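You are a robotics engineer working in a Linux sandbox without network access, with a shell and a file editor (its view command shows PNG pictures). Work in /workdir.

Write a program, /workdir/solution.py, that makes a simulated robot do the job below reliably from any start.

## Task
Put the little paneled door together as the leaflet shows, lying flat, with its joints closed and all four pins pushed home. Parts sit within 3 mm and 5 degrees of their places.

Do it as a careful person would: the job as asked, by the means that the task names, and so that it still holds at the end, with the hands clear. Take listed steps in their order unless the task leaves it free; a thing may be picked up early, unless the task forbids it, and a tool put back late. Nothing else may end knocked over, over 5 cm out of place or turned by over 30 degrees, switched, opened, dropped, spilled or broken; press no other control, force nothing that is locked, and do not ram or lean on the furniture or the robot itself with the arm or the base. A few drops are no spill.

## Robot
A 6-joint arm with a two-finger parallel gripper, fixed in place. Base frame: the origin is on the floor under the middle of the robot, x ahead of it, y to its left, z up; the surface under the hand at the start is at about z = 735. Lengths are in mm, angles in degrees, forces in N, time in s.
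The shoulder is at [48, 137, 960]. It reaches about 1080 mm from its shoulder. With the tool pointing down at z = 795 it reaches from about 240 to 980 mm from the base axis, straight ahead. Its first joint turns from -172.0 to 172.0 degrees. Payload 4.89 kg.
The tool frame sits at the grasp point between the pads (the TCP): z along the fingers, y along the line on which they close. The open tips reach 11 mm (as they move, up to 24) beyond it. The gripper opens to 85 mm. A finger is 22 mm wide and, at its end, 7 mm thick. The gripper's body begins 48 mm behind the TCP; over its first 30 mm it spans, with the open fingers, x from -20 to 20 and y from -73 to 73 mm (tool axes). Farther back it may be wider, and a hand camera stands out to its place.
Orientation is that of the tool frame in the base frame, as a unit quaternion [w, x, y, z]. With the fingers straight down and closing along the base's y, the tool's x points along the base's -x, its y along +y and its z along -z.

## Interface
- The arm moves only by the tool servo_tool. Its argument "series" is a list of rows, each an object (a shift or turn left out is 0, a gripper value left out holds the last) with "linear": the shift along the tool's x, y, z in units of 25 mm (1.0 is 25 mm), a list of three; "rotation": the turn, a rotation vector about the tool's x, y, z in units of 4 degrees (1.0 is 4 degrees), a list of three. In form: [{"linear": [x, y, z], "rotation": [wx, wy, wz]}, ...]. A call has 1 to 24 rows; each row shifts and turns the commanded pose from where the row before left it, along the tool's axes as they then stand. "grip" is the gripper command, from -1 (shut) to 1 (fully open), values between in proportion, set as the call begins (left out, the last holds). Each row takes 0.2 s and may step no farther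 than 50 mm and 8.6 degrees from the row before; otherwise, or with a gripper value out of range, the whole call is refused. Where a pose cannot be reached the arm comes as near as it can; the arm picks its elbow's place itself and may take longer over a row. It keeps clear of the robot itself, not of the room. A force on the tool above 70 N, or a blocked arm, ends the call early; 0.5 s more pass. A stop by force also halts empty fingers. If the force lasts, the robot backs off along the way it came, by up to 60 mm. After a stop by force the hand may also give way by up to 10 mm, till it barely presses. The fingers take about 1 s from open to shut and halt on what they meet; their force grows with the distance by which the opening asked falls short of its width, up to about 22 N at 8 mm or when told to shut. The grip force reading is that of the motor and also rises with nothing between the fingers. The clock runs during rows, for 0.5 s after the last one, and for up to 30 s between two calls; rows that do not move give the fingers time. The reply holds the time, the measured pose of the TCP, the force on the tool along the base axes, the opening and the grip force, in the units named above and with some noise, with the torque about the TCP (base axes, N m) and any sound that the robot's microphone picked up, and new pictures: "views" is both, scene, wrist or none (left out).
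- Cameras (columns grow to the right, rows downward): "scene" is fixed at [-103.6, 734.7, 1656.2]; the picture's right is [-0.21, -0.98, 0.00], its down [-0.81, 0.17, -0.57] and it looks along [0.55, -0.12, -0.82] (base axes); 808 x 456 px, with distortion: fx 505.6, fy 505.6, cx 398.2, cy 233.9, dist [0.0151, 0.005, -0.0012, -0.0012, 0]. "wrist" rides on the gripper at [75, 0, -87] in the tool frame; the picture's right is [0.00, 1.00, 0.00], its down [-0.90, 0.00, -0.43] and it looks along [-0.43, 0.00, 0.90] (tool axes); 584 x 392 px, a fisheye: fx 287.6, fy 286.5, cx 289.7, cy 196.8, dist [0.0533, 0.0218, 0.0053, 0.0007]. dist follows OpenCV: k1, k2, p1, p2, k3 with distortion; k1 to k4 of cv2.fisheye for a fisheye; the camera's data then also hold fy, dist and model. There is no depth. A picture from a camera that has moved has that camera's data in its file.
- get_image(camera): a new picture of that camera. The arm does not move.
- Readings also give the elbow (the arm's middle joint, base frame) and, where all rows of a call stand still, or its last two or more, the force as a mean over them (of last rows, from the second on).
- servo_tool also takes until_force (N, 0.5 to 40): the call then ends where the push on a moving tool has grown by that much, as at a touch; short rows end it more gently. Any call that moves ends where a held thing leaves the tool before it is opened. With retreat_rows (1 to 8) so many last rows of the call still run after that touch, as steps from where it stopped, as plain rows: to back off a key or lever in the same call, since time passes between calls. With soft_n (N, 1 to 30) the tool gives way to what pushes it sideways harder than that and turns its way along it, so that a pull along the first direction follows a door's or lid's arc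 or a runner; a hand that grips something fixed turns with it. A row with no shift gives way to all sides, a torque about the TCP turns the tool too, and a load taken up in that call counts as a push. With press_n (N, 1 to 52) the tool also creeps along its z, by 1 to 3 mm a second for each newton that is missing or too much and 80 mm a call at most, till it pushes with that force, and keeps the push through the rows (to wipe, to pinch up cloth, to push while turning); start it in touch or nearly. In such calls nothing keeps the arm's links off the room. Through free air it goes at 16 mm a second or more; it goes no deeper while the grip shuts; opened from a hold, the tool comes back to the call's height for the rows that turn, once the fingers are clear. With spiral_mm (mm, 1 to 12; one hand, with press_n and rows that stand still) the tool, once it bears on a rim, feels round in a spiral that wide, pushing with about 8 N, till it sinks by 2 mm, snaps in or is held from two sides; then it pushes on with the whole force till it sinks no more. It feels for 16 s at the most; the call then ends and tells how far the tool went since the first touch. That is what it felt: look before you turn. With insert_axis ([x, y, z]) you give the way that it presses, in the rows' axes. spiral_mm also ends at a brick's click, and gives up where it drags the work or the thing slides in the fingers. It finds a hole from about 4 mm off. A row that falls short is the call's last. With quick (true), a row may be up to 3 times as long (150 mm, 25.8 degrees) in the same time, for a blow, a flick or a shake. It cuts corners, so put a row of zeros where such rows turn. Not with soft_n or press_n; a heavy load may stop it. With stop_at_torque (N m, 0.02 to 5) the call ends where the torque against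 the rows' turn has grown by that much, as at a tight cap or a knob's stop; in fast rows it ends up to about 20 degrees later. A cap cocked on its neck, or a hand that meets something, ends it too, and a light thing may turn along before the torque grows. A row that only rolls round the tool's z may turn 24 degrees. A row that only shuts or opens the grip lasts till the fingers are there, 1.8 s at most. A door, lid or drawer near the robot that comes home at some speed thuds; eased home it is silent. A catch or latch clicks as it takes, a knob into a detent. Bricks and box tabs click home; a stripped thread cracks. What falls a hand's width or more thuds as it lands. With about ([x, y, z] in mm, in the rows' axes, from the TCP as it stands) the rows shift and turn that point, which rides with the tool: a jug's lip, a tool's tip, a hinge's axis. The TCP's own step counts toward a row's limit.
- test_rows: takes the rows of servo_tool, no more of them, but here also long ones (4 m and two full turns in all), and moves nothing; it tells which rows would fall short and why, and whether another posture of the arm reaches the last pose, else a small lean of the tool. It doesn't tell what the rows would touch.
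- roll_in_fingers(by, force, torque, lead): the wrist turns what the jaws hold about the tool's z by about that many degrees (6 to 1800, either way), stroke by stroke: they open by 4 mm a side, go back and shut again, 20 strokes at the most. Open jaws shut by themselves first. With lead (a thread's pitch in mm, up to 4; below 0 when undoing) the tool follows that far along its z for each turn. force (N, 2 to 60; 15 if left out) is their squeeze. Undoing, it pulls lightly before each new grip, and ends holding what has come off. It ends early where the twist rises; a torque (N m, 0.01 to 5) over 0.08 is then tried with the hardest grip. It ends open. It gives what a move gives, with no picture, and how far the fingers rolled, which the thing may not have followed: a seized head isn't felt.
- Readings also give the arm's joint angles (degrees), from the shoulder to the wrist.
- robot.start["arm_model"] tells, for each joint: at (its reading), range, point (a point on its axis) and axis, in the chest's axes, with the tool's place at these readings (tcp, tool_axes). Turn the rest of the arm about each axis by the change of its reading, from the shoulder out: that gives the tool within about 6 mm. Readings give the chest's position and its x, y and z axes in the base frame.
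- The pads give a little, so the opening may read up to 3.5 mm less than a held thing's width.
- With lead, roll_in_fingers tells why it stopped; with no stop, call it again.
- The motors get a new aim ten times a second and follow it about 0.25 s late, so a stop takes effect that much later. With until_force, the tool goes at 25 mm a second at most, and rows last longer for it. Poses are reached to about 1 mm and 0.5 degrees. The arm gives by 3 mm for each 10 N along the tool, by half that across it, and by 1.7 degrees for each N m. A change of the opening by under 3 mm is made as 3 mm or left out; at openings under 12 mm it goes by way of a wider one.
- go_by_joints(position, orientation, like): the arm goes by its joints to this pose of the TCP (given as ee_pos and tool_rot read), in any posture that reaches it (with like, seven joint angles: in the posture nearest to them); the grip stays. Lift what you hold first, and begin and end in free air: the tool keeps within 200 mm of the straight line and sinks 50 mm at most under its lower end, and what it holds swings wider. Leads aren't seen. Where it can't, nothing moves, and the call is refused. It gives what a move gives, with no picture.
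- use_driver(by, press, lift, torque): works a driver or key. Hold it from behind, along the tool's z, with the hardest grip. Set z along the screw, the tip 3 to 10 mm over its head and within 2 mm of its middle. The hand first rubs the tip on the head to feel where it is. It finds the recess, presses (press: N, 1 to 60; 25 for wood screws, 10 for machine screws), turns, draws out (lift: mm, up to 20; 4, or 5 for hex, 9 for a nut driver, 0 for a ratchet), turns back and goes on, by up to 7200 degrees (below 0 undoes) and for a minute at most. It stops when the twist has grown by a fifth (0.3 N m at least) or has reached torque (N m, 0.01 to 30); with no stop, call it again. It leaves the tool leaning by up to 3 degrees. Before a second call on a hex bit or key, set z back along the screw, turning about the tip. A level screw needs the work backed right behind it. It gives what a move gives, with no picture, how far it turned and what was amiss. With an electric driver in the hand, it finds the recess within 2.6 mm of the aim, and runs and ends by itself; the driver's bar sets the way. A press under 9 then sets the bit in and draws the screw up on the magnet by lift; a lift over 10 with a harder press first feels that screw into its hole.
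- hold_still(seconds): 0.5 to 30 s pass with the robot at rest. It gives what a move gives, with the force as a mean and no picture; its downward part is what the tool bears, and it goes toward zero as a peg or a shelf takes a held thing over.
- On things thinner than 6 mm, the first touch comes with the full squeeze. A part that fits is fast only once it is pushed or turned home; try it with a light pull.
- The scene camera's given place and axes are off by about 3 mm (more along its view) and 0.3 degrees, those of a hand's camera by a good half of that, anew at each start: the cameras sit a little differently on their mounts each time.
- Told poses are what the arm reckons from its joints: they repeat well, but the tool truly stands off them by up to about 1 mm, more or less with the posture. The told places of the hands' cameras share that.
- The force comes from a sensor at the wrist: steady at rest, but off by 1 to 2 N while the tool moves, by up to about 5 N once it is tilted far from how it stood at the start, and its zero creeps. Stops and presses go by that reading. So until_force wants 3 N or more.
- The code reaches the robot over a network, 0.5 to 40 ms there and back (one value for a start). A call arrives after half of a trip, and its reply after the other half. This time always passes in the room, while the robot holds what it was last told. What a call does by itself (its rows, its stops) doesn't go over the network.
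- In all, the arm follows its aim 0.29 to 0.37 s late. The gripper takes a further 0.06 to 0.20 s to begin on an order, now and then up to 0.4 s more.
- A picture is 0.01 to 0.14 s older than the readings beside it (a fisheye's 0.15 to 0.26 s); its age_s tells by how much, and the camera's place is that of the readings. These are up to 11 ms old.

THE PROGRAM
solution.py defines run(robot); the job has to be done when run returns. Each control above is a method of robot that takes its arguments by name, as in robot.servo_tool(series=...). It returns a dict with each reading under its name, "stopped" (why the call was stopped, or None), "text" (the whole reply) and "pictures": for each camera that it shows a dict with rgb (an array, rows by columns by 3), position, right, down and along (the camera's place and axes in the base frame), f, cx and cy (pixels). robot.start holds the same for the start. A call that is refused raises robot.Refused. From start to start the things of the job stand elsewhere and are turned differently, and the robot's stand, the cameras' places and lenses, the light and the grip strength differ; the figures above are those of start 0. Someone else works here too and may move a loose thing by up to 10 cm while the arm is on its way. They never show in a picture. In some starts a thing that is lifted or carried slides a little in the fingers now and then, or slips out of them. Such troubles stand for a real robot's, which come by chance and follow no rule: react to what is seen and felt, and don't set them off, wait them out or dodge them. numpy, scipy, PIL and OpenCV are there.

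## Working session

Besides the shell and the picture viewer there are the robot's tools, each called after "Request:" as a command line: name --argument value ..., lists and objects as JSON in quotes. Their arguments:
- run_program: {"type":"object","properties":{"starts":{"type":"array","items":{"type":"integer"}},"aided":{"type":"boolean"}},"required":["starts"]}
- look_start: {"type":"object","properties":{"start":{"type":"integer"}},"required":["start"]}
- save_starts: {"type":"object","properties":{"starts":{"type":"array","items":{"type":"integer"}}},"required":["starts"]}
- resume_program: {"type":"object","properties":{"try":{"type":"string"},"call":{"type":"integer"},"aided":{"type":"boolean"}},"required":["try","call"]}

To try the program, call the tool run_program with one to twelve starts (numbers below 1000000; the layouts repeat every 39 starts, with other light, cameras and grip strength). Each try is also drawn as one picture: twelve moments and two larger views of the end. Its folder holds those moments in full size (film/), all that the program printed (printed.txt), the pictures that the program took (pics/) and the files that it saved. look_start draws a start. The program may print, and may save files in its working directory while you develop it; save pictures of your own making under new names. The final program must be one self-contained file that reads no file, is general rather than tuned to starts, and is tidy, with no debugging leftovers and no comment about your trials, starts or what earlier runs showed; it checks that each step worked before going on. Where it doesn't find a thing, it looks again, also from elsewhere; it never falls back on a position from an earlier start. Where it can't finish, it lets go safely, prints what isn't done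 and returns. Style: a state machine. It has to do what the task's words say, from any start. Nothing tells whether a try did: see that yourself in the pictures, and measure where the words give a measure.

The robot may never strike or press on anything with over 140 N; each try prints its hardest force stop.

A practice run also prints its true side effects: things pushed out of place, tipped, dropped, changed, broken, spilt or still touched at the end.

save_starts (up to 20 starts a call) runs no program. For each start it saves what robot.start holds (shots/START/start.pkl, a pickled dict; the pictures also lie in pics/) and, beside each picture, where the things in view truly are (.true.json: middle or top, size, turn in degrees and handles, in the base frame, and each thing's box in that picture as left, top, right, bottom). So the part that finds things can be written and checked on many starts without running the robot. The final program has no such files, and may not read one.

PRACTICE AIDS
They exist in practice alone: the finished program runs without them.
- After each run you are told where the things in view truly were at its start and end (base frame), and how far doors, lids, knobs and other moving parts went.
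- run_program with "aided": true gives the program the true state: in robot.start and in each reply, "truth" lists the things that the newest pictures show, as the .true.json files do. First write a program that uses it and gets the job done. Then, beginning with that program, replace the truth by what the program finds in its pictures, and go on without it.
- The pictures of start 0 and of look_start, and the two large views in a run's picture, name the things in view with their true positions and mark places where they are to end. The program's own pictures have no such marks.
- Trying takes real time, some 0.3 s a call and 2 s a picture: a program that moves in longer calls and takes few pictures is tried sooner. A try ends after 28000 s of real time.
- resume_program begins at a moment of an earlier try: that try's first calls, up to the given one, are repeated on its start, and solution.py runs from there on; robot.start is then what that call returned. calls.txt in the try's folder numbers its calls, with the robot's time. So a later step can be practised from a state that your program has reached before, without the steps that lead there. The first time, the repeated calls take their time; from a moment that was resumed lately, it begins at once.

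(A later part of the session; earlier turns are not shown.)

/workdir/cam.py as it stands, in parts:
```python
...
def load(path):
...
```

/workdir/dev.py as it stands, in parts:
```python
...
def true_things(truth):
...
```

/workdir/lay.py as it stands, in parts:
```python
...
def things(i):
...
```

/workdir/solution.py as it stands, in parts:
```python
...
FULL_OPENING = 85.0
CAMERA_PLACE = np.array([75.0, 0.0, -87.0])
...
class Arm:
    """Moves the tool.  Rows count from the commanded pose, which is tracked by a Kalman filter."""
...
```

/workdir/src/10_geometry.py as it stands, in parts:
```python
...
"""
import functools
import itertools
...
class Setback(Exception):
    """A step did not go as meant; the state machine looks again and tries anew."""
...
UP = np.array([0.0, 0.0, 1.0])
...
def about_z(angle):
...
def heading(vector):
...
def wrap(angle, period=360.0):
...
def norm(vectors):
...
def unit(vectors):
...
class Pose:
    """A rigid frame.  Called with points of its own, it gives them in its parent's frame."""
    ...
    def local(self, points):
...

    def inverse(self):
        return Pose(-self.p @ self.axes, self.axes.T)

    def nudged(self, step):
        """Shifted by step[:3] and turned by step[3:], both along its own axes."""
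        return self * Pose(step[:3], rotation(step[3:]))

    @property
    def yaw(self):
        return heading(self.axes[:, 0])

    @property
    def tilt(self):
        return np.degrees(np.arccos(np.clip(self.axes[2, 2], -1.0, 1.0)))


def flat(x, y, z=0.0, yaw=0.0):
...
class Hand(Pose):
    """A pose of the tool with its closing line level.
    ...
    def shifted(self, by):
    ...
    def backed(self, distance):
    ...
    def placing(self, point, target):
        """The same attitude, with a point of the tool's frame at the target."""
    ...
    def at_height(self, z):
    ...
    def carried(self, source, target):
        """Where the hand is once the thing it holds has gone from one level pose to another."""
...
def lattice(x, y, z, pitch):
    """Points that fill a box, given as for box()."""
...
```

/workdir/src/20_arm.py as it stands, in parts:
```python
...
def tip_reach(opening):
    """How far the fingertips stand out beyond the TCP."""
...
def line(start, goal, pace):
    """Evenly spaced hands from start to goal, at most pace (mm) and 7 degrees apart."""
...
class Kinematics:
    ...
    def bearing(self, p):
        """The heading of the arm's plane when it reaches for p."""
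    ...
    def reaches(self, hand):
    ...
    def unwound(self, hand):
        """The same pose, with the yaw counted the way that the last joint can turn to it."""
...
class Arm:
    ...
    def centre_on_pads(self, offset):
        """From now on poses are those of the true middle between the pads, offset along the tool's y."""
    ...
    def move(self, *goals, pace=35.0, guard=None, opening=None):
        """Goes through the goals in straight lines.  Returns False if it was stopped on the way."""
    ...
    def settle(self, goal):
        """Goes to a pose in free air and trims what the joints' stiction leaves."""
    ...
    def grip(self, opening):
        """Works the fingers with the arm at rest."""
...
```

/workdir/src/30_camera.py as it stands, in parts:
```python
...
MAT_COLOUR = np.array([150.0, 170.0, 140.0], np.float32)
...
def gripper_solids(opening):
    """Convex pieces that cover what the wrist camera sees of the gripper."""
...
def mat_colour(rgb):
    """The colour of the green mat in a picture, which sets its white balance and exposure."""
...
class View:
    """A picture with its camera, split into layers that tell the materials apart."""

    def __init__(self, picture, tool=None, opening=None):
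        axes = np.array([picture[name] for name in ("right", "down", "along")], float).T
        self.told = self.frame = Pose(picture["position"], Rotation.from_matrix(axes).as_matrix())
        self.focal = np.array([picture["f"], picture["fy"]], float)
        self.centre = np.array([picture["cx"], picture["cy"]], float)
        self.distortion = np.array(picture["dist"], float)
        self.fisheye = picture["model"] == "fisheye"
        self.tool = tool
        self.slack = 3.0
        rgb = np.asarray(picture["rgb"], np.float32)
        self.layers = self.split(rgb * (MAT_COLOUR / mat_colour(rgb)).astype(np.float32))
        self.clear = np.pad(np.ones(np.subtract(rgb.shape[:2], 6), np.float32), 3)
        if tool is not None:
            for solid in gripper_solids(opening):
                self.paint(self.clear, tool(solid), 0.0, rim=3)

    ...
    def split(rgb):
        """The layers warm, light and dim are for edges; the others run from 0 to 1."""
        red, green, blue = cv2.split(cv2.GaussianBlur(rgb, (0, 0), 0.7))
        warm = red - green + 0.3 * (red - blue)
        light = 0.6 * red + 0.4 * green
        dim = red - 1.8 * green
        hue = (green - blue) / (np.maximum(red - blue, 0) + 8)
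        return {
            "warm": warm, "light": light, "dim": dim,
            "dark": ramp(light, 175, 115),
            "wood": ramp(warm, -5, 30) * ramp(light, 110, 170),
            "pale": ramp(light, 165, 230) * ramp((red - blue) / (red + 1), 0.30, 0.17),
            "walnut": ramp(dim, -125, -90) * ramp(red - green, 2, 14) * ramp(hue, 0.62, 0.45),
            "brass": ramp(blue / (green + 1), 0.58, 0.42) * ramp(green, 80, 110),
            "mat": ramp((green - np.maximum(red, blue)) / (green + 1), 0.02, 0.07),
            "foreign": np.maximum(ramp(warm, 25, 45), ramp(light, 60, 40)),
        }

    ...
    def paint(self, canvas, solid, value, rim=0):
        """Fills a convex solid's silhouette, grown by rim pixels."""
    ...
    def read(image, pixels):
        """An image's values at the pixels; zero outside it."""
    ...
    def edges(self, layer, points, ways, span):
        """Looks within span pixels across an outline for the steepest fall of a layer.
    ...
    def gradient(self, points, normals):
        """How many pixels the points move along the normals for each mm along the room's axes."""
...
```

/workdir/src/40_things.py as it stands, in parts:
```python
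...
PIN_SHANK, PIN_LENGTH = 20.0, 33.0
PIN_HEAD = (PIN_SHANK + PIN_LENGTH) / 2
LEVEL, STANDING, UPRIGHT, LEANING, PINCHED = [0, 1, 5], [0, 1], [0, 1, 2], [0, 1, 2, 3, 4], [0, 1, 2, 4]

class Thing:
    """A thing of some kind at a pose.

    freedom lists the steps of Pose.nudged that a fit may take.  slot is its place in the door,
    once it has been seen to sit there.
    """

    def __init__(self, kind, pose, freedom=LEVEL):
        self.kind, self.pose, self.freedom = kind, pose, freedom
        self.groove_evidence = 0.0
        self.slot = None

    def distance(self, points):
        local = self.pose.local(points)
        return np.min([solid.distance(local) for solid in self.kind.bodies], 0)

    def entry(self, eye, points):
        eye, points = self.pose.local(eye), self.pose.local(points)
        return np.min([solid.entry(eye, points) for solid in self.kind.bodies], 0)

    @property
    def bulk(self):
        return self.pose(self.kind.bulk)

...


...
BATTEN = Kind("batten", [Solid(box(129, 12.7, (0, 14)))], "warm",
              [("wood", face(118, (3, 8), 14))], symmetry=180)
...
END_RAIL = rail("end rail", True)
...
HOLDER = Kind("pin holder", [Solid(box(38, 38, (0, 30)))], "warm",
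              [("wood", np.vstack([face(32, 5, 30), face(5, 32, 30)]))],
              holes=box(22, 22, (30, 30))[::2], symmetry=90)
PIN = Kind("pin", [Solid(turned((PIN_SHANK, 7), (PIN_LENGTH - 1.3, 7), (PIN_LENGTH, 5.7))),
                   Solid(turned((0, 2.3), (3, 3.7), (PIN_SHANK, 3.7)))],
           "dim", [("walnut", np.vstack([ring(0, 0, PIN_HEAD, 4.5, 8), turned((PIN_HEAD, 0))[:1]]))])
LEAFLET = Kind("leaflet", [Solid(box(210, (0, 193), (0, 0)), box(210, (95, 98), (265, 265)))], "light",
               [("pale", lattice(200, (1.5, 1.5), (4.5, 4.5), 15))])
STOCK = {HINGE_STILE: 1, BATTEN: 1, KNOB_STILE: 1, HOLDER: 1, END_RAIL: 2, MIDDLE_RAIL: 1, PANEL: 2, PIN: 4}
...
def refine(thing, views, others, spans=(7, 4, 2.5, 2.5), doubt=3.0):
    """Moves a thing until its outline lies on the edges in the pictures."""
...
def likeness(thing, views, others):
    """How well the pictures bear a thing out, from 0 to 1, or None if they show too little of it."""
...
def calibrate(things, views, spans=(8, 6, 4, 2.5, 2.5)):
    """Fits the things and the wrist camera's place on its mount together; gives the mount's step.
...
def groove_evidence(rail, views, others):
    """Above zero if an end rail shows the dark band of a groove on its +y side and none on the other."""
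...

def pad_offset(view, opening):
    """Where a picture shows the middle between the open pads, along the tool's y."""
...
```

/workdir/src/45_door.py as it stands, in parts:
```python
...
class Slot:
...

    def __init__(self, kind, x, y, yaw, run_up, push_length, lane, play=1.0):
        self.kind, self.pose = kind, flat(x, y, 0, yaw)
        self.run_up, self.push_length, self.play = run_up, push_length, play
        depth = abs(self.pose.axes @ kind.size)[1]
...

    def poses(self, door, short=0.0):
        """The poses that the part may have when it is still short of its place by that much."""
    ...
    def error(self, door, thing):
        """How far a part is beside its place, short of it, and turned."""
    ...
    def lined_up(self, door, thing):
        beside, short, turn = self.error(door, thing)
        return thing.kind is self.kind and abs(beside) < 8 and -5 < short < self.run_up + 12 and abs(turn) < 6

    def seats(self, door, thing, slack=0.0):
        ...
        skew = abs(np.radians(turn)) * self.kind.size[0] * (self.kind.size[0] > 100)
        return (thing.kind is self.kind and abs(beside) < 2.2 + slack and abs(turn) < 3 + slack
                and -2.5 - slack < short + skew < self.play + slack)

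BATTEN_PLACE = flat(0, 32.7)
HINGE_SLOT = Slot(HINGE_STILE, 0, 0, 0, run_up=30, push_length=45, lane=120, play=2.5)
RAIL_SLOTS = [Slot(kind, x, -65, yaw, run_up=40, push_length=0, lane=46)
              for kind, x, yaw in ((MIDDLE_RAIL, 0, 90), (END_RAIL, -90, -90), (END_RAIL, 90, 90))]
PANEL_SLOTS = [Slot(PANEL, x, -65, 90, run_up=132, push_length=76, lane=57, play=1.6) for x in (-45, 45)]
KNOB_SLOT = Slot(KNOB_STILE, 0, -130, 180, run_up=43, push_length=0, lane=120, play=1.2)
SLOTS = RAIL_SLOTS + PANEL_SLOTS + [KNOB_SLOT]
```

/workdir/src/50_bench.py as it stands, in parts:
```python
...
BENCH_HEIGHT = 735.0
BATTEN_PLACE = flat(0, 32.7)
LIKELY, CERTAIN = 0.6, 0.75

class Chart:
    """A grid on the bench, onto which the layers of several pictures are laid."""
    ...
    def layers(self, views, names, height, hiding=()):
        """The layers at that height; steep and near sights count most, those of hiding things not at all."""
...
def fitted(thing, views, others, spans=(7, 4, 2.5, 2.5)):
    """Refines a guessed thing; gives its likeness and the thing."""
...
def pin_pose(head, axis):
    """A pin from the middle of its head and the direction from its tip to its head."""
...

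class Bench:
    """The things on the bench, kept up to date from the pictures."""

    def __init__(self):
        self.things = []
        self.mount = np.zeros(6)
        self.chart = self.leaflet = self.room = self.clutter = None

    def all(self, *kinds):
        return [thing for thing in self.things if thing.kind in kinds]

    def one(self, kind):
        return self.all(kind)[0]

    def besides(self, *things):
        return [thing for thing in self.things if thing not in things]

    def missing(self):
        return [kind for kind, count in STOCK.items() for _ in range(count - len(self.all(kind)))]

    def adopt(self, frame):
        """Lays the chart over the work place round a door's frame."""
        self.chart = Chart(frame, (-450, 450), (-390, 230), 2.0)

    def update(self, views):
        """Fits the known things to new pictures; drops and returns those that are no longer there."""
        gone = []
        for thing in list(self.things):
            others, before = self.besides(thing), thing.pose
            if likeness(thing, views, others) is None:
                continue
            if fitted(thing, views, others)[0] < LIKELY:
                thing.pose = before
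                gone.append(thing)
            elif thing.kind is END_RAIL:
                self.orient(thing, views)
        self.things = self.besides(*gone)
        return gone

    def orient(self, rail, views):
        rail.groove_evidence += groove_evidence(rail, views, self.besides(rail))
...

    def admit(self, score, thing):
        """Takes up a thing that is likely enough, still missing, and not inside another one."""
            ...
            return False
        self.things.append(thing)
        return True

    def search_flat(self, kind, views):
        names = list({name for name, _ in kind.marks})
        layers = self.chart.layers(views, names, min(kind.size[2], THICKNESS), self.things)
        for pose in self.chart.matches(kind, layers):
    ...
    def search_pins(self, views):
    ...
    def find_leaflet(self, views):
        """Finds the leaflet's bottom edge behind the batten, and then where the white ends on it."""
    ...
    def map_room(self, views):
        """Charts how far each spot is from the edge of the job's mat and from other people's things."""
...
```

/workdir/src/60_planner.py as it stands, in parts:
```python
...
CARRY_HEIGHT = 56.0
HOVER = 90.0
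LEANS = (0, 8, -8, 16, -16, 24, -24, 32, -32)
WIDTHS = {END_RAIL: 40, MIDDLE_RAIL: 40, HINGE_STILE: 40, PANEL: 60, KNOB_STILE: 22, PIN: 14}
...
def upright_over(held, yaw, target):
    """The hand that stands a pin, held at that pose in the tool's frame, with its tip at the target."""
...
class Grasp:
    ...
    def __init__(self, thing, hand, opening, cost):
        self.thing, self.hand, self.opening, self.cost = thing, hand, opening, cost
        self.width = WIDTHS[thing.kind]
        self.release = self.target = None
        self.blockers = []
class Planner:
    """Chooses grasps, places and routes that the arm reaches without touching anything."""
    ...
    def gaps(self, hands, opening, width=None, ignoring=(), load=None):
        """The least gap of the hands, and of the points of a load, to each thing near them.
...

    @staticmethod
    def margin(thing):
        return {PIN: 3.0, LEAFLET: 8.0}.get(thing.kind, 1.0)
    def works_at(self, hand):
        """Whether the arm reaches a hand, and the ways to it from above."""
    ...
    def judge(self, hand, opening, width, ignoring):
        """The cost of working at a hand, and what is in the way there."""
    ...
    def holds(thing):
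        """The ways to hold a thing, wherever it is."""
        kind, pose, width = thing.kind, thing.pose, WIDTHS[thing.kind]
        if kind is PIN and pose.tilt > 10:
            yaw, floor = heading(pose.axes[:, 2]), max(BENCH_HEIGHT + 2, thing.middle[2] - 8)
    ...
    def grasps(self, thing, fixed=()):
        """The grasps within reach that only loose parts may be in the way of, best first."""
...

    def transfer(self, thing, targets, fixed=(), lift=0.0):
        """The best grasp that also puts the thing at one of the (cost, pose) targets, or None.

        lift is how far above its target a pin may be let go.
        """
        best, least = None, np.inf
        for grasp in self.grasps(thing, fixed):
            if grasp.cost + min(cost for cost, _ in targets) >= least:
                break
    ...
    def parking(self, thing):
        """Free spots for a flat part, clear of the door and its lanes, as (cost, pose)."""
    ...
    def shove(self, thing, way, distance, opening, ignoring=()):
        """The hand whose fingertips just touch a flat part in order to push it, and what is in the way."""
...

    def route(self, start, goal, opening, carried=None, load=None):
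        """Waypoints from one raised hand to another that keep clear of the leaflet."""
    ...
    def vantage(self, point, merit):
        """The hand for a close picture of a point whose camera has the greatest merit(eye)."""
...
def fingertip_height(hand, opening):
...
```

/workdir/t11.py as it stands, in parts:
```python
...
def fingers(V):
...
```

```bash
cd /workdir && python3 - <<'E'
s=open('src/30_camera.py').read()
a=s.index("        self.tool = tool\n");b=s.index("    @staticmethod\n    def split")
s=s[:a]+'''        self.tool, self.opening = tool, opening
        rgb = np.asarray(picture["rgb"], np.float32)
        self.layers = self.split(rgb * (MAT_COLOUR / mat_colour(rgb)).astype(np.float32))
        self.correct(mount)

    def correct(self, mount):
        """Applies the camera's place on its mount, if that is known; slack is the error left, in mm."""
        self.frame, self.slack = (self.told, 3.0) if mount is None else (self.told.nudged(mount), 0.6)
        self.clear = np.pad(np.ones(np.subtract(self.layers["warm"].shape, 6), np.float32), 3)
        if self.tool is not None:
            for solid in gripper_solids(self.opening):
                self.paint(self.clear, self.tool(solid), 0.0, rim=7 if mount is None else 3)

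'''+s[b:]
s=s.replace("def __init__(self, picture, tool=None, opening=None):","def __init__(self, picture, tool=None, opening=None, mount=None):")
s=s.replace("        self.told = self.frame = Pose(","        self.told = Pose(")
s=s.replace('''            "warm": warm, "light": light, "dim": dim,
''','''            "warm": warm, "light": light, "dim": dim, "black": -light,
''').replace("The layers warm, light and dim are for edges","The first four layers are for edges")
open('src/30_camera.py','w').write(s)

s=open('src/40_things.py').read()
a=s.index("def pad_offset")
s=s[:a]+'''def pad_offset(view):
    """Where a picture shows the middle between the open pads, along the tool's y."""
    offsets = []
    for side in (1, -1):
        points = view.tool(lattice(8, (side * view.opening / 2,) * 2, (tip_reach(view.opening),) * 2, 2))
        ways = np.tile(-side * view.tool.axes[:, 0], (len(points), 1))
        normals, found, _, _ = view.edges("black", points, ways, 8)
        offsets.append(np.median(found / (view.gradient(points, normals) @ view.tool.axes[:, 1])))
    return np.mean(offsets)
'''
s=s.replace('''    once it has been seen to sit there.
''','''    once it has been seen to sit there.  socket is the (thing, index) of the hole that a pin is in.
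''').replace("        self.slot = None\n","        self.slot = self.socket = None\n        self.likeness = None\n")
s=s.replace('''    @property
    def bulk(self):''','''    def mouth(self, index):
        return self.pose(self.kind.holes[index])

    @property
    def stance(self):
        """A level frame at its middle that turns with it."""
        if self.kind is not PIN:
            return flat(*self.middle, self.pose.yaw)
        return flat(*self.middle, heading(self.pose.axes[:, 2]) if self.freedom is LEANING else 0.0)

    @property
    def bulk(self):''')
s=s.replace("LEVEL, STANDING, UPRIGHT, LEANING, PINCHED = [0, 1, 5], [0, 1], [0, 1, 2], [0, 1, 2, 3, 4], [0, 1, 2, 4]","LEVEL, STANDING, SOCKETED, UPRIGHT = [0, 1, 5], [0, 1], [2], [0, 1, 2]\nLEANING, PINCHED = [0, 1, 2, 3, 4], [0, 1, 2, 4]")
open('src/40_things.py','w').write(s)

s=open('src/50_bench.py').read()
s=s.replace("BATTEN_PLACE = flat(0, 32.7)\n","")
s=s.replace("LIKELY, CERTAIN = 0.6, 0.75","CLUTTER_HEIGHT = 48.0\nUNLIKELY, LIKELY, CERTAIN = 0.35, 0.6, 0.75")
a=s.index("class Bench:");b=s.index("    def admit")
s=s[:a]+'''class Bench:
    """The things on the bench, kept up to date from the pictures.

    home is the door's frame when its hinge stile lies against the batten.
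    """

    def __init__(self):
        self.things = []
        self.mount = self.home = self.chart = self.leaflet = self.room = self.clutter = None

    def all(self, *kinds):
        return [thing for thing in self.things if thing.kind in kinds]

    def one(self, kind):
        return self.all(kind)[0]

    def besides(self, *things):
        return [thing for thing in self.things if thing not in things]

    def loose(self):
        return [thing for thing in self.things if thing.slot is None and thing.kind not in (BATTEN, HOLDER)]

    def missing(self):
        return [kind for kind, count in STOCK.items() for _ in range(count - len(self.all(kind)))]

    def frame_of(self, slot):
        """The frame that a slot is given in."""
        return self.home if slot is HINGE_SLOT else self.one(HINGE_STILE).pose

    def part_in(self, slot):
        return next((thing for thing in self.things if thing.slot is slot), None)

    def pin_in(self, socket):
        return next((thing for thing in self.things if thing.socket == socket), None)

    def in_lane(self, slot, part):
        """The things, other than the door and the part, that are in the way into a slot."""
        frame = self.frame_of(slot)
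        return [thing for thing in self.besides(part, *self.all(BATTEN)) if thing.slot is None
                and slot.lane.distance(frame.local(thing.bulk)).min() < (5 if thing.kind is PIN else 0)]

    def clutter_gap(self, points, radii):
        if self.clutter is None:
            return np.inf
        cells = np.clip(self.chart.cells(points), 0, np.subtract(self.clutter.shape[::-1], 1))
        return (np.maximum(View.read(self.clutter, cells) - 1, points[:, 2] - BENCH_HEIGHT - CLUTTER_HEIGHT) - radii).min()

    def adopt(self, base):
        """Sets the work place by the batten, whose front faces the robot's base."""
        pose = self.one(BATTEN).pose
        self.home = pose * flat(0, 0, 0, 0 if pose.local(base)[1] < 0 else 180) * BATTEN_PLACE.inverse()
        self.one(BATTEN).pose = self.home * BATTEN_PLACE
        self.chart = Chart(self.home, (-450, 450), (-390, 230), 2.0)

    def update(self, views):
        """Fits the known things to new pictures; drops and returns those that are no longer there."""
        gone = []
        closed = self.part_in(KNOB_SLOT) is not None
        for thing in sorted(self.besides(*self.all(BATTEN)), key=lambda thing: list(STOCK).index(thing.kind)):
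            if thing.socket:
                self.seat(thing, thing.socket)
            if closed and thing.slot in RAIL_SLOTS + PANEL_SLOTS:
                thing.pose = thing.slot.poses(self.frame_of(thing.slot))[0]
            elif not self.follow(thing, views):
                gone.append(thing)
        if any(thing.kind is HINGE_STILE for thing in gone):
            gone += [thing for thing in self.besides(*gone) if thing.slot]
        gone += [thing for thing in self.besides(*gone) if thing.socket and thing.socket[0] in gone]
        self.things = self.besides(*gone)
        self.note_slots()
        return gone

    def follow(self, thing, views):
        """Fits one thing anew where the pictures show it well; False if they show that it is gone."""
        others, before = self.besides(thing), thing.pose
        thing.likeness = likeness(thing, views, others)
        if thing.likeness is None:
            return True
        score = fitted(thing, views, others)[0]
        near = min(norm((view.frame.p - thing.middle)[:2]) for view in views) < 280
        if near and score >= max(LIKELY, thing.likeness - 0.1):
            thing.likeness = score
            if thing.kind is END_RAIL and thing.slot is None:
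                self.orient(thing, views)
        else:
            thing.pose = before
        return max(score, thing.likeness) >= UNLIKELY

    def note_slots(self):
        """Marks the flat parts that sit in their places, and unmarks those that have left them."""
        if self.home is None or not self.all(HINGE_STILE):
            return
        for slot in [HINGE_SLOT] + SLOTS:
            frame, part = self.frame_of(slot), self.part_in(slot)
            if part and not slot.seats(frame, part, slack=1.5):
                part.slot = None
            for thing in self.all(slot.kind):
                if thing.slot is None and slot.seats(frame, thing):
                    thing.slot = slot

    @staticmethod
    def seat(pin, socket):
        """Stands a pin in a hole, at the height that it has."""
        x, y, z = socket[0].mouth(socket[1])
        pin.pose, pin.socket, pin.freedom = flat(x, y, max(pin.pose.p[2], z - PIN_SHANK)), socket, SOCKETED

    def support(self, pin):
        """Works out whether an upright pin stands on the bench or in a hole."""
        for owner in self.all(HINGE_STILE, KNOB_STILE, HOLDER):
            for index in range(len(owner.kind.holes)):
                if norm((owner.mouth(index) - pin.pose.p)[:2]) < 5:
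                    return self.seat(pin, (owner, index))
        if abs(pin.pose.p[2] - BENCH_HEIGHT) < 2.5:
            pin.pose, pin.freedom = flat(*pin.pose.p[:2], BENCH_HEIGHT), STANDING

    def orient(self, rail, views):
        rail.groove_evidence += groove_evidence(rail, views, self.besides(rail))
        if rail.groove_evidence < 0:
            rail.pose, rail.groove_evidence = rail.pose * flat(0, 0, 0, 180), -rail.groove_evidence

    def search(self, views, kinds=tuple(STOCK)):
        """Looks for the missing things in the pictures: first at their places by the hinge stile."""
        for kind in kinds:
            if kind in self.missing() and self.all(HINGE_STILE):
                places = [BATTEN_PLACE] * (kind is BATTEN) + [slot.pose for slot in SLOTS if slot.kind is kind]
                for place in places:
                    self.admit(*fitted(Thing(kind, self.one(HINGE_STILE).pose * place), views, self.things))
            if kind in self.missing():
                self.search_pins(views) if kind is PIN else self.search_flat(kind, views)
        self.note_slots()

'''+s[b:]
s=s.replace('''        self.things.append(thing)
        return True
''','''        self.things.append(thing)
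        thing.likeness = score
        if thing.freedom is UPRIGHT:
            self.support(thing)
        return True
''')
open('src/50_bench.py','w').write(s)

s=open('src/60_planner.py').read()
s=s.replace('''    def transfer(self, thing, targets, fixed=(), lift=0.0):
        """The best grasp that also puts the thing at one of the (cost, pose) targets, or None.

        lift is how far above its target a pin may be let go.
        """
        best, least = None, np.inf
        for grasp in self.grasps(thing, fixed):
''','''    def transfer(self, thing, targets, fixed=()):
        """The best grasp that also puts the thing at one of the (cost, pose) targets, or None."""
        best, least = None, np.inf
        for grasp in self.grasps(thing, fixed) if targets else ():
''').replace("if kind is PIN and pose.tilt > 10:","if thing.freedom is LEANING:")
s=s.replace("        self.width = WIDTHS[thing.kind]\n","        self.width, self.stance = WIDTHS[thing.kind], thing.stance\n")
open('src/60_planner.py','w').write(s)
s=open('src/45_door.py').read()
s=s.replace('''abs(beside) < 2.2 + slack and''','''abs(beside) < self.side_play + slack and''')
s=s.replace("lane, play=1.0):","lane, play=1.0, side_play=2.4):").replace("self.run_up, self.push_length, self.play = run_up, push_length, play","self.run_up, self.push_length, self.play, self.side_play = run_up, push_length, play, side_play")
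s=s.replace("lane=120, play=2.5)","lane=120, play=3.0, side_play=12.0)").replace("abs(beside) < 8 and -5","abs(beside) < self.side_play + 6 and -5")
open('src/45_door.py','w').write(s)
E
sed -i 's/^import functools/import enum\nimport functools/' src/10_geometry.py
cat > src/70_hands.py <<'E'


# ----------------------------------------------------------------------------------------------
# Handling
# ----------------------------------------------------------------------------------------------

TOUCH, SLIDE_FORCE = 5.0, 11.0


class Worker:
    """Looks at, carries and pushes things, and checks each of these as it goes."""

    def __init__(self, robot):
        self.arm, self.bench = Arm(robot), Bench()
        self.planner = Planner(self.bench, self.arm.kinematics)
        self.grasp = self.held = None

    def go(self, *goals, **options):
        if not self.arm.move(*goals, **options):
            raise Setback(f"a move was stopped: {self.arm.reply['stopped']}")

    def travel(self, goal):
        """Goes over the things to a raised hand, with a load or else with open fingers."""
        if self.grasp:
            thing = self.grasp.thing
            self.go(*self.planner.route(self.arm.aim, goal, self.arm.opening, thing, self.held(thing.kind.bulk)), pace=25)
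            self.check_hold()
        else:
            self.go(*self.planner.route(self.arm.aim, goal, FULL_OPENING), opening=FULL_OPENING)

    def view(self):
        picture = self.arm.picture()
        return View(picture, self.arm.pose, self.arm.opening, self.bench.mount)

    def look(self, hand, *wanted):
        """Brings what is known up to date from a picture there; the wanted things must show in it."""
        self.travel(hand)
        if self.arm.opening < FULL_OPENING - 3:
            self.arm.grip(FULL_OPENING)
        view = self.view()
        gone = self.bench.update([view])
        gone += [thing for thing in wanted if (thing.likeness or 0) < LIKELY and thing not in gone]
        if gone:
            self.bench.things = self.bench.besides(*gone)
            raise Setback(f"the {gone[0].kind.name} is not where it was")
        return view

    def check_hold(self):
        if not self.arm.holds(self.grasp.width):
            raise Setback(f"the {self.grasp.thing.kind.name} is not in the fingers")

    def approach(self, hand, opening):
        """Comes down from hovering along the fingers, feeling for the last of the way."""
        self.go(hand.backed(45), opening=opening)
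        self.go(hand, guard=TOUCH + 2, pace=12)

    def withdraw(self):
        self.go(self.arm.aim.backed(HOVER))

    def take(self, grasp):
        """Looks at a thing once more and closes the fingers on it; False if the plan no longer holds."""
        thing = grasp.thing
        self.look(grasp.hand.backed(HOVER), thing)
        hand = grasp.hand.carried(grasp.stance, thing.stance)
        if (abs(wrap(hand.turn - grasp.hand.turn)) > 25 or not self.planner.works_at(hand)
                or self.planner.judge(hand, grasp.opening, grasp.width, [thing])[1]):
            return False
        grasp.hand, grasp.stance = hand, thing.stance
        self.approach(hand, grasp.opening)
        self.arm.grip(0)
        self.grasp, self.held = grasp, hand.inverse() * thing.pose
        thing.slot = thing.socket = None
        self.check_hold()
        return True

    def lift(self):
        self.go(self.arm.aim.shifted(CARRY_HEIGHT * UP), pace=15)
        self.check_hold()

    def let_go(self):
        """Opens the fingers and draws them back; the thing is taken to stay as it was held."""
        grasp, self.grasp = self.grasp, None
        pose = self.arm.pose * self.held
        grasp.thing.pose = pose if grasp.thing.kind is PIN else flat(*pose.p[:2], BENCH_HEIGHT, pose.yaw)
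        self.arm.grip(grasp.opening)
        self.withdraw()

    def set_down(self, hand):
        """Lowers the load until the bench bears it."""
        self.travel(hand.shifted(CARRY_HEIGHT * UP))
        self.arm.move(hand.shifted(-2 * UP), guard=TOUCH, pace=8)
        self.check_hold()
        if self.arm.pose.p[2] - hand.p[2] > 12:
            raise Setback(f"something is under the {self.grasp.thing.kind.name}")

    def carry(self, grasp):
        """Moves a flat part to the grasp's target."""
        if self.take(grasp):
            self.lift()
            self.set_down(grasp.release)
            self.let_go()
            self.look(self.arm.aim, grasp.thing)

    def slide(self, grasp, slot):
        """Slides a part that lies before its slot into it, in the fingers."""
        part, bench = grasp.thing, self.bench
        if not self.take(grasp):
            return
        frame = bench.frame_of(slot)
        across, along = frame.axes[:, 0], frame.axes[:, 1]
        end = min(slot.poses(frame, slot.push_length), key=lambda pose: abs(wrap(pose.yaw - part.pose.yaw)))
        goal = grasp.hand.carried(part.pose, end)
        for aside in (0.0, 1.4, -1.4, 2.8, -2.8):
            short = (goal.p - self.arm.pose.p) @ along + 4 * (aside != 0)
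            self.arm.move(goal.shifted(aside * across - short * along), guard=SLIDE_FORCE, pace=4)
            self.arm.move(goal.shifted(aside * across + 3.5 * (not slot.push_length) * along), guard=SLIDE_FORCE, pace=6)
            self.check_hold()
            if (goal.p - self.arm.pose.p) @ along < 2.5:
                break
        self.let_go()
        self.look(self.arm.aim, part)

    def push(self, thing, hand, way, distance, opening):
        """Pushes a flat part with the fingertips, from the hand that just touches it."""
        start = hand.shifted(-8 * way)
        self.travel(start.backed(HOVER))
        self.approach(start, opening)
        self.arm.move(hand.shifted(distance * way), guard=SLIDE_FORCE, pace=6)
        thing.pose = Pose(thing.pose.p + way * max(0.0, (self.arm.pose.p - hand.p) @ way), thing.pose.axes)
        self.go(self.arm.aim.shifted(-5 * way))
        self.withdraw()
        self.look(self.planner.vantage(thing.middle, lambda eye: -norm(eye) / 100), thing)

    def plug(self, grasp, socket):
        """Puts a pin into a hole."""
        pin, (owner, index) = grasp.thing, socket
        if not self.take(grasp):
            return
        self.centre_pin()
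        self.lift()
        yaw = grasp.release.turn
        self.travel(upright_over(self.held, yaw, owner.mouth(index) + 36 * UP))
        sight = self.measure_pin(owner)
        for attempt, aside in enumerate((0.0, 0.0, 1.6, -1.6, 3.2, -3.2, 4.8, -4.8)):
            mouth = owner.mouth(index) + aside * about_z(yaw)[:, 0]
            above = upright_over(self.held, yaw, mouth + 6 * UP)
            if attempt:
                self.go(self.arm.aim.at_height(above.p[2]))
            self.arm.settle(above)
            room = min(PIN_SHANK + 7.5, fingertip_height(above, grasp.width) - mouth[2])
            self.arm.move(self.arm.aim.shifted(-room * UP), guard=TOUCH, pace=4)
            self.check_hold()
            depth = mouth[2] - self.arm.pose(self.held.p)[2]
            if depth > min(room - 8, 9):
                break
            if attempt == 0:
                self.held.p -= sight * depth / abs((self.arm.pose.axes @ sight)[2])
        else:
            raise Setback("the pin does not go into its hole")
        self.let_go()
        pin.pose.p[2] = owner.mouth(index)[2] - PIN_SHANK
        self.bench.seat(pin, socket)
        self.look(self.arm.aim, pin)

    def centre_pin(self):
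        """The pads bring a pin into the plane between them."""
        head, axis = self.held([0, 0, PIN_HEAD]) * [1, 0, 1], unit(self.held.axes[:, 2] * [1, 0, 1])
        self.held = Pose(head - PIN_HEAD * axis, np.stack([np.cross([0, 1, 0], axis), [0, 1, 0], axis], 1))

    def measure_pin(self, owner):
        """Sees in one picture how the pin sits in the fingers and where its hole is.

        Gives the line of sight to the pin's tip, in the tool's frame.
        """
        view, pin = self.view(), self.grasp.thing
        pin.pose, pin.freedom = self.arm.pose * self.held, PINCHED
        refine(pin, [view], self.bench.besides(pin), (8, 6, 4, 3, 3))
        self.held = self.arm.pose.inverse() * pin.pose
        if not self.bench.follow(owner, [view]):
            self.bench.things.remove(owner)
            raise Setback(f"the {owner.kind.name} is not where it was")
        return unit(self.held.p - self.arm.pose.local(view.frame.p))

    def press(self, pin):
        """Pushes a pin home with the shut fingertips, and feels that it is."""
        owner, index = pin.socket
        top = owner.mouth(index) + (PIN_LENGTH - PIN_SHANK) * UP
        hand = self.planner.pressing(top)
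        self.travel(hand.backed(HOVER))
        self.arm.grip(0)
        self.go(hand.shifted(22 * UP))
        for force in (12.0, 25.0, 40.0):
            self.arm.move(hand.shifted(-0.3 * force * UP - 3 * UP), guard=force, pace=4)
            proud = self.arm.pose.p[2] - hand.p[2]
            self.go(self.arm.aim.shifted((8 + 0.3 * force) * UP))
            if proud < 2.0:
                break
        self.go(hand.shifted(22 * UP), hand.backed(HOVER))
        if abs(proud) > 3.5:
            self.bench.things.remove(pin)
            raise Setback("a pin is not home")
        pin.slot = pin.socket

    def come_clear(self):
        """After a setback: puts back what is still held, lets go, and raises the hand."""
        if self.grasp:
            grasp, thing = self.grasp, self.grasp.thing
            if self.arm.holds(grasp.width) and norm(self.arm.pose.p - grasp.hand.p) > 3:
                self.arm.move(self.arm.aim.at_height(max(self.arm.aim.p[2], grasp.hand.p[2] + CARRY_HEIGHT)))
                self.arm.move(*self.planner.route(self.arm.aim, grasp.hand.shifted(CARRY_HEIGHT * UP), self.arm.opening,
                                                  thing, self.held(thing.kind.bulk)))
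                self.arm.move(grasp.hand, guard=TOUCH, pace=8)
            self.grasp = None
            self.bench.things = self.bench.besides(thing)
            self.arm.grip(grasp.opening)
        low = BENCH_HEIGHT + 110 - self.arm.aim.p[2]
        if low > 0:
            self.arm.move(self.arm.aim.backed(low))
E
python3 - <<'E'
s=open('/workdir/src/60_planner.py').read()
s=s.replace('''    def route(self''','''    def pressing(self, point):
        """The hand whose shut fingertips just touch a point from above."""
        hands = [Hand(point, self.bench.home.yaw + turn, lean).placing([10 * np.sign(lean), 0, tip_reach(0)], point)
                 for turn in range(0, 360, 30) for lean in LEANS]
        judged = [(self.judge(hand.shifted(6 * UP), 0, 0, []), hand) for hand in hands if self.works_at(hand)]
        free = [(cost, hand) for (cost, in_way), hand in judged if not in_way]
        if not free:
            raise Setback("a pin cannot be reached")
        return min(free, key=lambda option: option[0])[1]

    def route(self''')
open('/workdir/src/60_planner.py','w').write(s)
E
cat > src/80_job.py <<'E'


# ----------------------------------------------------------------------------------------------
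# The job
# ----------------------------------------------------------------------------------------------

# The camera's x, y and z over the door's home, and the hand's turn and lean.
SURVEY = [(0, -170, 380, 0, -15), (-240, -150, 300, 25, -10), (-200, -120, 280, -80, -20), (0, -60, 210, 0, -10),
          (0, -260, 250, 0, -10), (200, -120, 280, 80, -20), (240, -150, 300, -25, -10)]
WIDER_SURVEY = [(-330, -260, 240, 40, 0), (-330, -60, 260, 0, 25), (-60, -110, 330, 70, 10), (-90, -30, 300, -90, -10),
                (90, -30, 300, 90, -10), (310, 0, 280, 0, 10), (300, -270, 240, -40, 0)]


class State(enum.Enum):
    LOCATE = "finding the work place"
    SURVEY = "finding the parts"
    HINGE_STILE = "laying the hinge stile against the batten"
    RAILS = "fitting the three rails"
    HINGE_PINS = "pinning the hinge side"
    PANELS = "sliding in the two panels"
    KNOB_STILE = "fitting the knob stile"
    KNOB_PINS = "pinning the knob side"
    INSPECT = "checking the door"
    DONE = "done"


class Job:
    """The state machine.  Each handler does one action, or finds its step done, and names the next state."""

    MAX_SETBACKS, MAX_ACTIONS = 20, 200

    def __init__(self, robot):
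        self.robot = robot
        self.worker = Worker(robot)
        self.arm, self.bench, self.planner = self.worker.arm, self.worker.bench, self.worker.planner
        self.inspected = False
        self.handlers = {
            State.LOCATE: self.locate,
            State.SURVEY: self.survey,
            State.HINGE_STILE: lambda: self.fit_parts([HINGE_SLOT], State.RAILS),
            State.RAILS: lambda: self.fit_parts(RAIL_SLOTS, State.HINGE_PINS),
            State.HINGE_PINS: lambda: self.fit_pins(HINGE_STILE, State.PANELS),
            State.PANELS: lambda: self.fit_parts(PANEL_SLOTS, State.KNOB_STILE),
            State.KNOB_STILE: lambda: self.fit_parts([KNOB_SLOT], State.KNOB_PINS),
            State.KNOB_PINS: lambda: self.fit_pins(KNOB_STILE, State.INSPECT),
            State.INSPECT: self.inspect,
        }

    def run(self):
        state, setbacks = State.LOCATE, 0
        for _ in range(self.MAX_ACTIONS):
            try:
                state = self.handlers[state]()
            except (Setback, self.robot.Refused) as trouble:
                print(f"While {state.value}: {trouble}.")
                self.worker.come_clear()
                self.inspected, setbacks = False, setbacks + 1
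                if setbacks == self.MAX_SETBACKS:
                    break
                state = State.SURVEY if self.bench.home else State.LOCATE
            if state is State.DONE:
                print("The door is put together.")
                return
        print("Not done:", ", ".join(self.undone()))

    def undone(self):
        parts = [slot.kind.name for slot in [HINGE_SLOT] + SLOTS if not self.bench.part_in(slot)]
        return parts + ["pin"] * (STOCK[PIN] - sum(pin.slot is not None for pin in self.bench.all(PIN)))

    def camera_at(self, frame, x, y, z, turn, lean):
        """The hand that has its camera there, or as near to there as the arm reaches."""
        place, base = frame([x, y, z]), self.arm.kinematics.base
        outward = unit((place - base) * [1, 1, 0])
        hands = [Hand(place, frame.yaw + 90 + turn + twist, lean).placing(CAMERA_PLACE, place + shift * outward)
                 for twist in (0, 30, -30) for shift in sorted(range(-300, 301, 10), key=abs)]
        return next((hand for hand in hands if self.arm.kinematics.reaches(hand) and (
            self.bench.leaflet is None or min(self.planner.gaps([hand], FULL_OPENING).values()) > 10)), None)

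    def locate(self):
        """Finds the job's green mat with the scene camera, and the batten on it from high above."""
        bench, base = self.bench, self.arm.kinematics.base
        scene = View(self.robot.get_image(camera="scene")["pictures"]["scene"])
        room = Chart(flat(0, 0, BENCH_HEIGHT), (-1200, 1400), (-1300, 1300), 10.0)
        green = cv2.GaussianBlur(room.layers([scene], ["mat"], 0.0)["mat"], (0, 0), 15)
        middle = room.points[green > 0.6 * green.max()].mean(0)
        frame = flat(*middle, self.arm.kinematics.bearing(middle) - 90)
        bench.chart, views = Chart(frame, (-450, 450), (-400, 400), 2.0), []
        for x, y in ((0, -40), (-140, 20), (140, 20), (0, -200), (0, 140)):
            hand = self.camera_at(frame, x, y, 410, 0, -15)
            if hand:
                self.worker.go(hand, opening=FULL_OPENING)
                views.append(self.worker.view())
                bench.search(views, [HINGE_STILE, BATTEN])
            if bench.all(BATTEN):
                bench.adopt(base)
                bench.leaflet = Thing(LEAFLET, bench.home * flat(0, 60))
                return State.SURVEY
        raise Setback("the batten is not to be seen")

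    def survey(self):
        """Finds every part, from further places if need be, and settles what is in doubt."""
        bench, views = self.bench, []
        for places in (SURVEY, WIDER_SURVEY):
            for hand in filter(None, (self.camera_at(bench.home, *place) for place in places)):
                self.worker.travel(hand)
                views.append(self.worker.view())
            if bench.mount is None:
                self.measure_camera(views)
            bench.update(views)
            bench.search(views)
            if bench.room is None:
                bench.find_leaflet(views)
            bench.map_room(views)
            for pin in bench.all(PIN):
                if pin.freedom in (LEANING, UPRIGHT) or (pin.likeness or 0) < 0.85:
                    self.examine_pin(pin)
            if not bench.missing():
                break
        else:
            raise Setback(f"the {bench.missing()[0].name} is not to be seen")
        for rail in bench.all(END_RAIL):
            self.examine_groove(rail)
        return State.HINGE_STILE

    def measure_camera(self, views):
        """Measures how the camera sits on the hand from the flat parts, which all the pictures share."""
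        bench = self.bench
        bench.search(views, [kind for kind in STOCK if kind is not PIN])
        bench.mount = calibrate(bench.things, views)
        bench.adopt(self.arm.kinematics.base)
        self.arm.centre_on_pads(np.clip(np.median([pad_offset(view) for view in views]), -1.5, 1.5))

    def examine_pin(self, pin):
        """Finds a leaning, lying or doubtful pin anew in close pictures from three sides."""
        head, views, eyes = pin.middle, [], []
        for _ in range(3):
            hand = self.planner.vantage(head, lambda eye: min([1.0] + [norm(unit(eye) - other) for other in eyes])
                                        - norm(eye) / 400)
            self.worker.travel(hand)
            views.append(self.worker.view())
            eyes.append(unit(hand(CAMERA_PLACE) - head))
        self.bench.things.remove(pin)
        self.bench.search(views, [PIN])

    def examine_groove(self, rail):
        """Looks at an end rail from the side until it is clear which side has the groove."""
        for side in (1, -1, 1):
            if rail.groove_evidence > 0.9 or rail.slot:
                return
            outward = side * rail.pose.axes[:, 1]
            self.worker.look(self.planner.vantage(rail.middle + 21 * outward,
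                                                  lambda eye: 200 * (eye @ outward) / (eye @ eye)), rail)

    def fit_parts(self, slots, following):
        """Takes the flat parts of one of the leaflet's steps one action further."""
        bench = self.bench
        choices = [(slot, part, bench.in_lane(slot, part), slot.lined_up(bench.frame_of(slot), part))
                   for slot in slots if not bench.part_in(slot) for part in bench.loose() if part.kind is slot.kind]
        if not choices:
            return following
        slot, part, in_way, lined_up = min(choices, key=lambda choice: (
            not choice[3], len(choice[2]), norm(bench.home.local(choice[1].pose.p) - choice[0].pose.p)))
        if in_way:
            self.park(in_way[0])
        elif lined_up:
            self.advance(part, slot)
        else:
            self.bring(part, [(0.0, pose) for pose in slot.poses(bench.frame_of(slot), slot.run_up)])
        return State.HINGE_STILE

    def advance(self, part, slot):
        """Moves a part that lies before its slot further in."""
        frame = self.bench.frame_of(slot)
        short = slot.error(frame, part)[1]
        wide = slot.kind in (HINGE_STILE, KNOB_STILE)
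        if short > slot.push_length + 6 or not (wide or slot.push_length):
            end = min(slot.poses(frame, slot.push_length), key=lambda pose: abs(wrap(pose.yaw - part.pose.yaw)))
            grasp = self.planner.transfer(part, [(0.0, end)])
            if not grasp:
                raise Setback(f"the {part.kind.name} cannot be slid in")
            return self.park(grasp.blockers[0], (part,)) if grasp.blockers else self.worker.slide(grasp, slot)
        opening, way = FULL_OPENING if wide else 20, frame.axes[:, 1]
        hand, in_way = self.planner.shove(part, way, short, opening)
        if not hand:
            raise Setback(f"the {part.kind.name} cannot be pushed in")
        return self.park(in_way[0], (part,)) if in_way else self.worker.push(
            part, hand, way, short + (5.0 if wide else 0.3), opening)

    def fit_pins(self, kind, following):
        """Takes the pins of one stile one action further."""
        bench = self.bench
        stile = bench.one(kind)
        for socket in ((stile, 0), (stile, 1)):
            pin = bench.pin_in(socket)
            if pin is None:
                pin = min(bench.loose_pins(), key=lambda pin: norm(pin.pose.p - stile.mouth(socket[1])))
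                self.bring(pin, [(0.0, Pose(stile.mouth(socket[1]), bench.home.axes))], [socket])
                return State.HINGE_STILE
            if pin.slot is None:
                self.worker.press(pin)
                return State.HINGE_STILE
        return following

    def bring(self, thing, targets, sockets=(), fixed=(), parking=False):
        """Moves a thing to one of the targets, or does the first thing that this calls for."""
        grasp = self.planner.transfer(thing, targets, fixed)
        if grasp is None and thing.kind is not PIN and not self.planner.grasps(thing, fixed):
            self.rake(thing, fixed)
        elif grasp is None and not parking:
            self.park(thing, fixed)
        elif grasp is None:
            raise Setback(f"there is no way to move the {thing.kind.name}")
        elif grasp.blockers:
            self.park(grasp.blockers[0], (thing, *fixed))
        elif sockets:
            self.worker.plug(grasp, next(socket for socket, (_, pose) in zip(sockets, targets) if pose is grasp.target))
        else:
            self.worker.carry(grasp)

    def park(self, thing, fixed=()):
        """Gets a thing out of the way: a pin into the pin holder, a flat part onto free mat."""
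        if thing.kind is PIN:
            holder = self.bench.one(HOLDER)
            sockets = [(holder, index) for index in range(len(HOLDER.holes)) if not self.bench.pin_in((holder, index))]
            targets = [(0.0, Pose(holder.mouth(index), holder.pose.axes)) for _, index in sockets]
            self.bring(thing, targets, sockets, fixed, parking=True)
        else:
            self.bring(thing, self.planner.parking(thing), (), fixed, parking=True)

    def rake(self, thing, fixed):
        """Draws a flat part that lies beyond the reach of a grasp nearer with the fingertips."""
        inward = unit((self.arm.kinematics.base - thing.pose.p) * [1, 1, 0])
        ways = [sign * thing.pose.axes[:, axis] for axis in (0, 1) for sign in (1, -1)]
        for way, distance in itertools.product(sorted(ways, key=lambda way: -way @ inward)[:2], (70, 45, 20)):
            swept = np.vstack([thing.bulk + along * way for along in np.linspace(8, distance + 8, 8)])
            in_way = [other for other in self.bench.besides(thing) + [self.bench.leaflet] if other.distance(swept).min() < 2]
            hand, beside = self.planner.shove(thing, way, distance, 36)
            in_way += beside
            if hand and set(self.bench.loose()).difference(fixed).issuperset(in_way):
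                return self.park(in_way[0], (thing, *fixed)) if in_way else self.worker.push(thing, hand, way, distance, 36)
        raise Setback(f"the {thing.kind.name} is out of reach")

    def inspect(self):
        """Looks the finished door over from above, which also leaves the hand clear of it."""
        if self.inspected:
            return State.DONE
        for place in ((0, -90, 250, 0, -10), (0, -200, 300, 0, -10)):
            self.worker.look(self.camera_at(self.bench.home, *place))
        self.inspected = True
        return State.HINGE_STILE


def run(robot):
    Job(robot).run()
E
python3 - <<'E'
s=open('/workdir/src/50_bench.py').read()
s=s.replace('''    def missing(self):''','''    def loose_pins(self):
        return [pin for pin in self.all(PIN) if pin.socket is None or pin.socket[0].kind is HOLDER]

    def missing(self):''')
open('/workdir/src/50_bench.py','w').write(s)
E
cat > sim.py <<'E'
"""planner dry run on true layouts"""
exec(open('dev.py').read())
import lay,types
H=json.load(open('hinge.json'))
def make(i):
    st=pickle.load(open(f'shots/{i}/start.pkl','rb'))
    robot=types.SimpleNamespace(start=st,Refused=KeyError)
    J=Job(robot);B=J.bench;T=lay.things(i)
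    B.things=true_things(T)
    door=flat(*H[str(i)],735,-51.4)
    if B.all(HINGE_STILE): door=B.one(HINGE_STILE).pose
    else: B.things.append(Thing(HINGE_STILE,door))
    if not B.all(HOLDER): B.things.append(Thing(HOLDER,door*flat(-217,-223)))
    B.things.append(Thing(BATTEN,door*BATTEN_PLACE));B.adopt(J.arm.kinematics.base)
    l=[t for t in T if t['name']=='leaflet' and abs(door.local(t['centre'])[0])<250]
    B.leaflet=Thing(LEAFLET,flat(*l[0]['centre'][:2],735,l[0]['yaw'])*flat(0,-96.5) if l else door*flat(20,85))
    if any(B.leaflet.distance(t.bulk).min()<0 for t in B.things): B.leaflet.pose=door*flat(70,105)
    for p in B.all(PIN):
        p.freedom=STANDING
        if p.tilt:
            a=door.axes@([-.97,.17,.16] if p.tilt>60 else [0,-.656,.755]);p.pose=pin_pose(np.r_[p.pose.p[:2],735+2.5+26.5*a[2]]+10*a*[1,1,0],unit(a));p.freedom=LEANING
    L=door.local(B.chart.points);mat=((L[...,0]>-310)&(L[...,0]<340)&(L[...,1]>-345)).astype(np.uint8)
    fo=(((L[...,0]>400)&(L[...,1]<-90)&(L[...,1]>-180))|(norm(L[...,:2]-[410,-255])<22)|((L[...,0]<-445)&(abs(L[...,1]+165)<20))).astype(np.uint8)
    B.room,B.clutter=(cv2.distanceTransform(f,cv2.DIST_L2,5)*2 for f in(mat,1-fo))
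    B.note_slots()
    W=J.worker;P=J.planner;log=[];J.log=log;J.here=J.camera_at(B.home,*SURVEY[-1])
    def via(goal,op=85,thing=None,load=None):
        r=P.route(J.here,goal,op,thing,load);st=[J.here]+[P.kinematics.unwound(s) for s in r]
        hs=[h for a,b in zip(st,st[1:]) for h in line(a,b,25)]
        g=min(P.gaps(hs,op,None,[thing],load).values())
        if g<2 or not all(map(P.kinematics.reaches,hs)): log.append(f'!route{g:.0f}')
        J.here=st[-1]
    def tag(g): return g.thing.kind.name.split()[0][:3]+(f'/{g.hand.lean}' if g.hand.lean else '')+(f'>{g.release.lean:.0f}' if abs(g.release.lean-g.hand.lean)>1 else '')+('*' if g.opening-g.width<15 else '')
    def hop(g):
        via(g.hand.backed(HOVER));J.here=P.kinematics.unwound(g.hand.shifted(56*UP))
        via(g.release.shifted(56*UP),g.width,g.thing,g.hand.local(g.thing.bulk));J.here=P.kinematics.unwound(g.release.backed(HOVER))
    def carry(g):
        hop(g);g.thing.pose=g.target;log.append(('' if any(s.lined_up(door,g.thing) for s in SLOTS) else 'P:')+tag(g))
    def slide(g,s):
        via(g.hand.backed(HOVER));g.thing.pose=g.target;B.note_slots()
        if g.hand.lean: log.append('s'+tag(g))
    def push(t,h,way,dist,op):
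        via(h.shifted(-8*way).backed(HOVER));t.pose=Pose(t.pose.p+way*dist,t.pose.axes);B.note_slots()
        if op==36: log.append(f'RAKE{dist}/{h.lean}')
    def plug(g,s):
        hop(g);g.thing.pose=flat(0,0,0);B.seat(g.thing,s);log.append(('P:' if s[0].kind is HOLDER else '')+tag(g))
    def press(p):
        h=P.pressing(p.socket[0].mouth(p.socket[1])+13*UP);p.slot=p.socket
    W.carry,W.slide,W.push,W.plug,W.press=carry,slide,push,plug,press
    return J
if __name__=='__main__':
  for i in [int(a) for a in sys.argv[1:]]:
    J=make(i);st=State.HINGE_STILE;t0=time.time();miss=[k.name for k in J.bench.missing()]
    try:
        for n in range(300):
            st=J.handlers[st]()
            if st is State.INSPECT or len(J.log)>30: break
    except (Setback,ValueError) as e: J.log.append(f'FAIL {st.name} {e}')
    print(i,miss or '','%.0fs'%(time.time()-t0),' '.join(J.log),flush=True)
E
export OMP_NUM_THREADS=1 OPENBLAS_NUM_THREADS=1; python3 sim.py 0 1 2
```

```text
0  17s end P:pin/32 mid P:kno end pin/32 pin/8 pan P:pin/32 RAKE70/32 pan/8 kno pin pin/32
1  16s end P:pin/-32 mid end pin/32 pin/32 P:kno pan pan kno pin pin/32
2  18s P:kno mid P:pin/-32 end P:pin/-32 end pin/32 pin pan pan kno pin pin/32
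```

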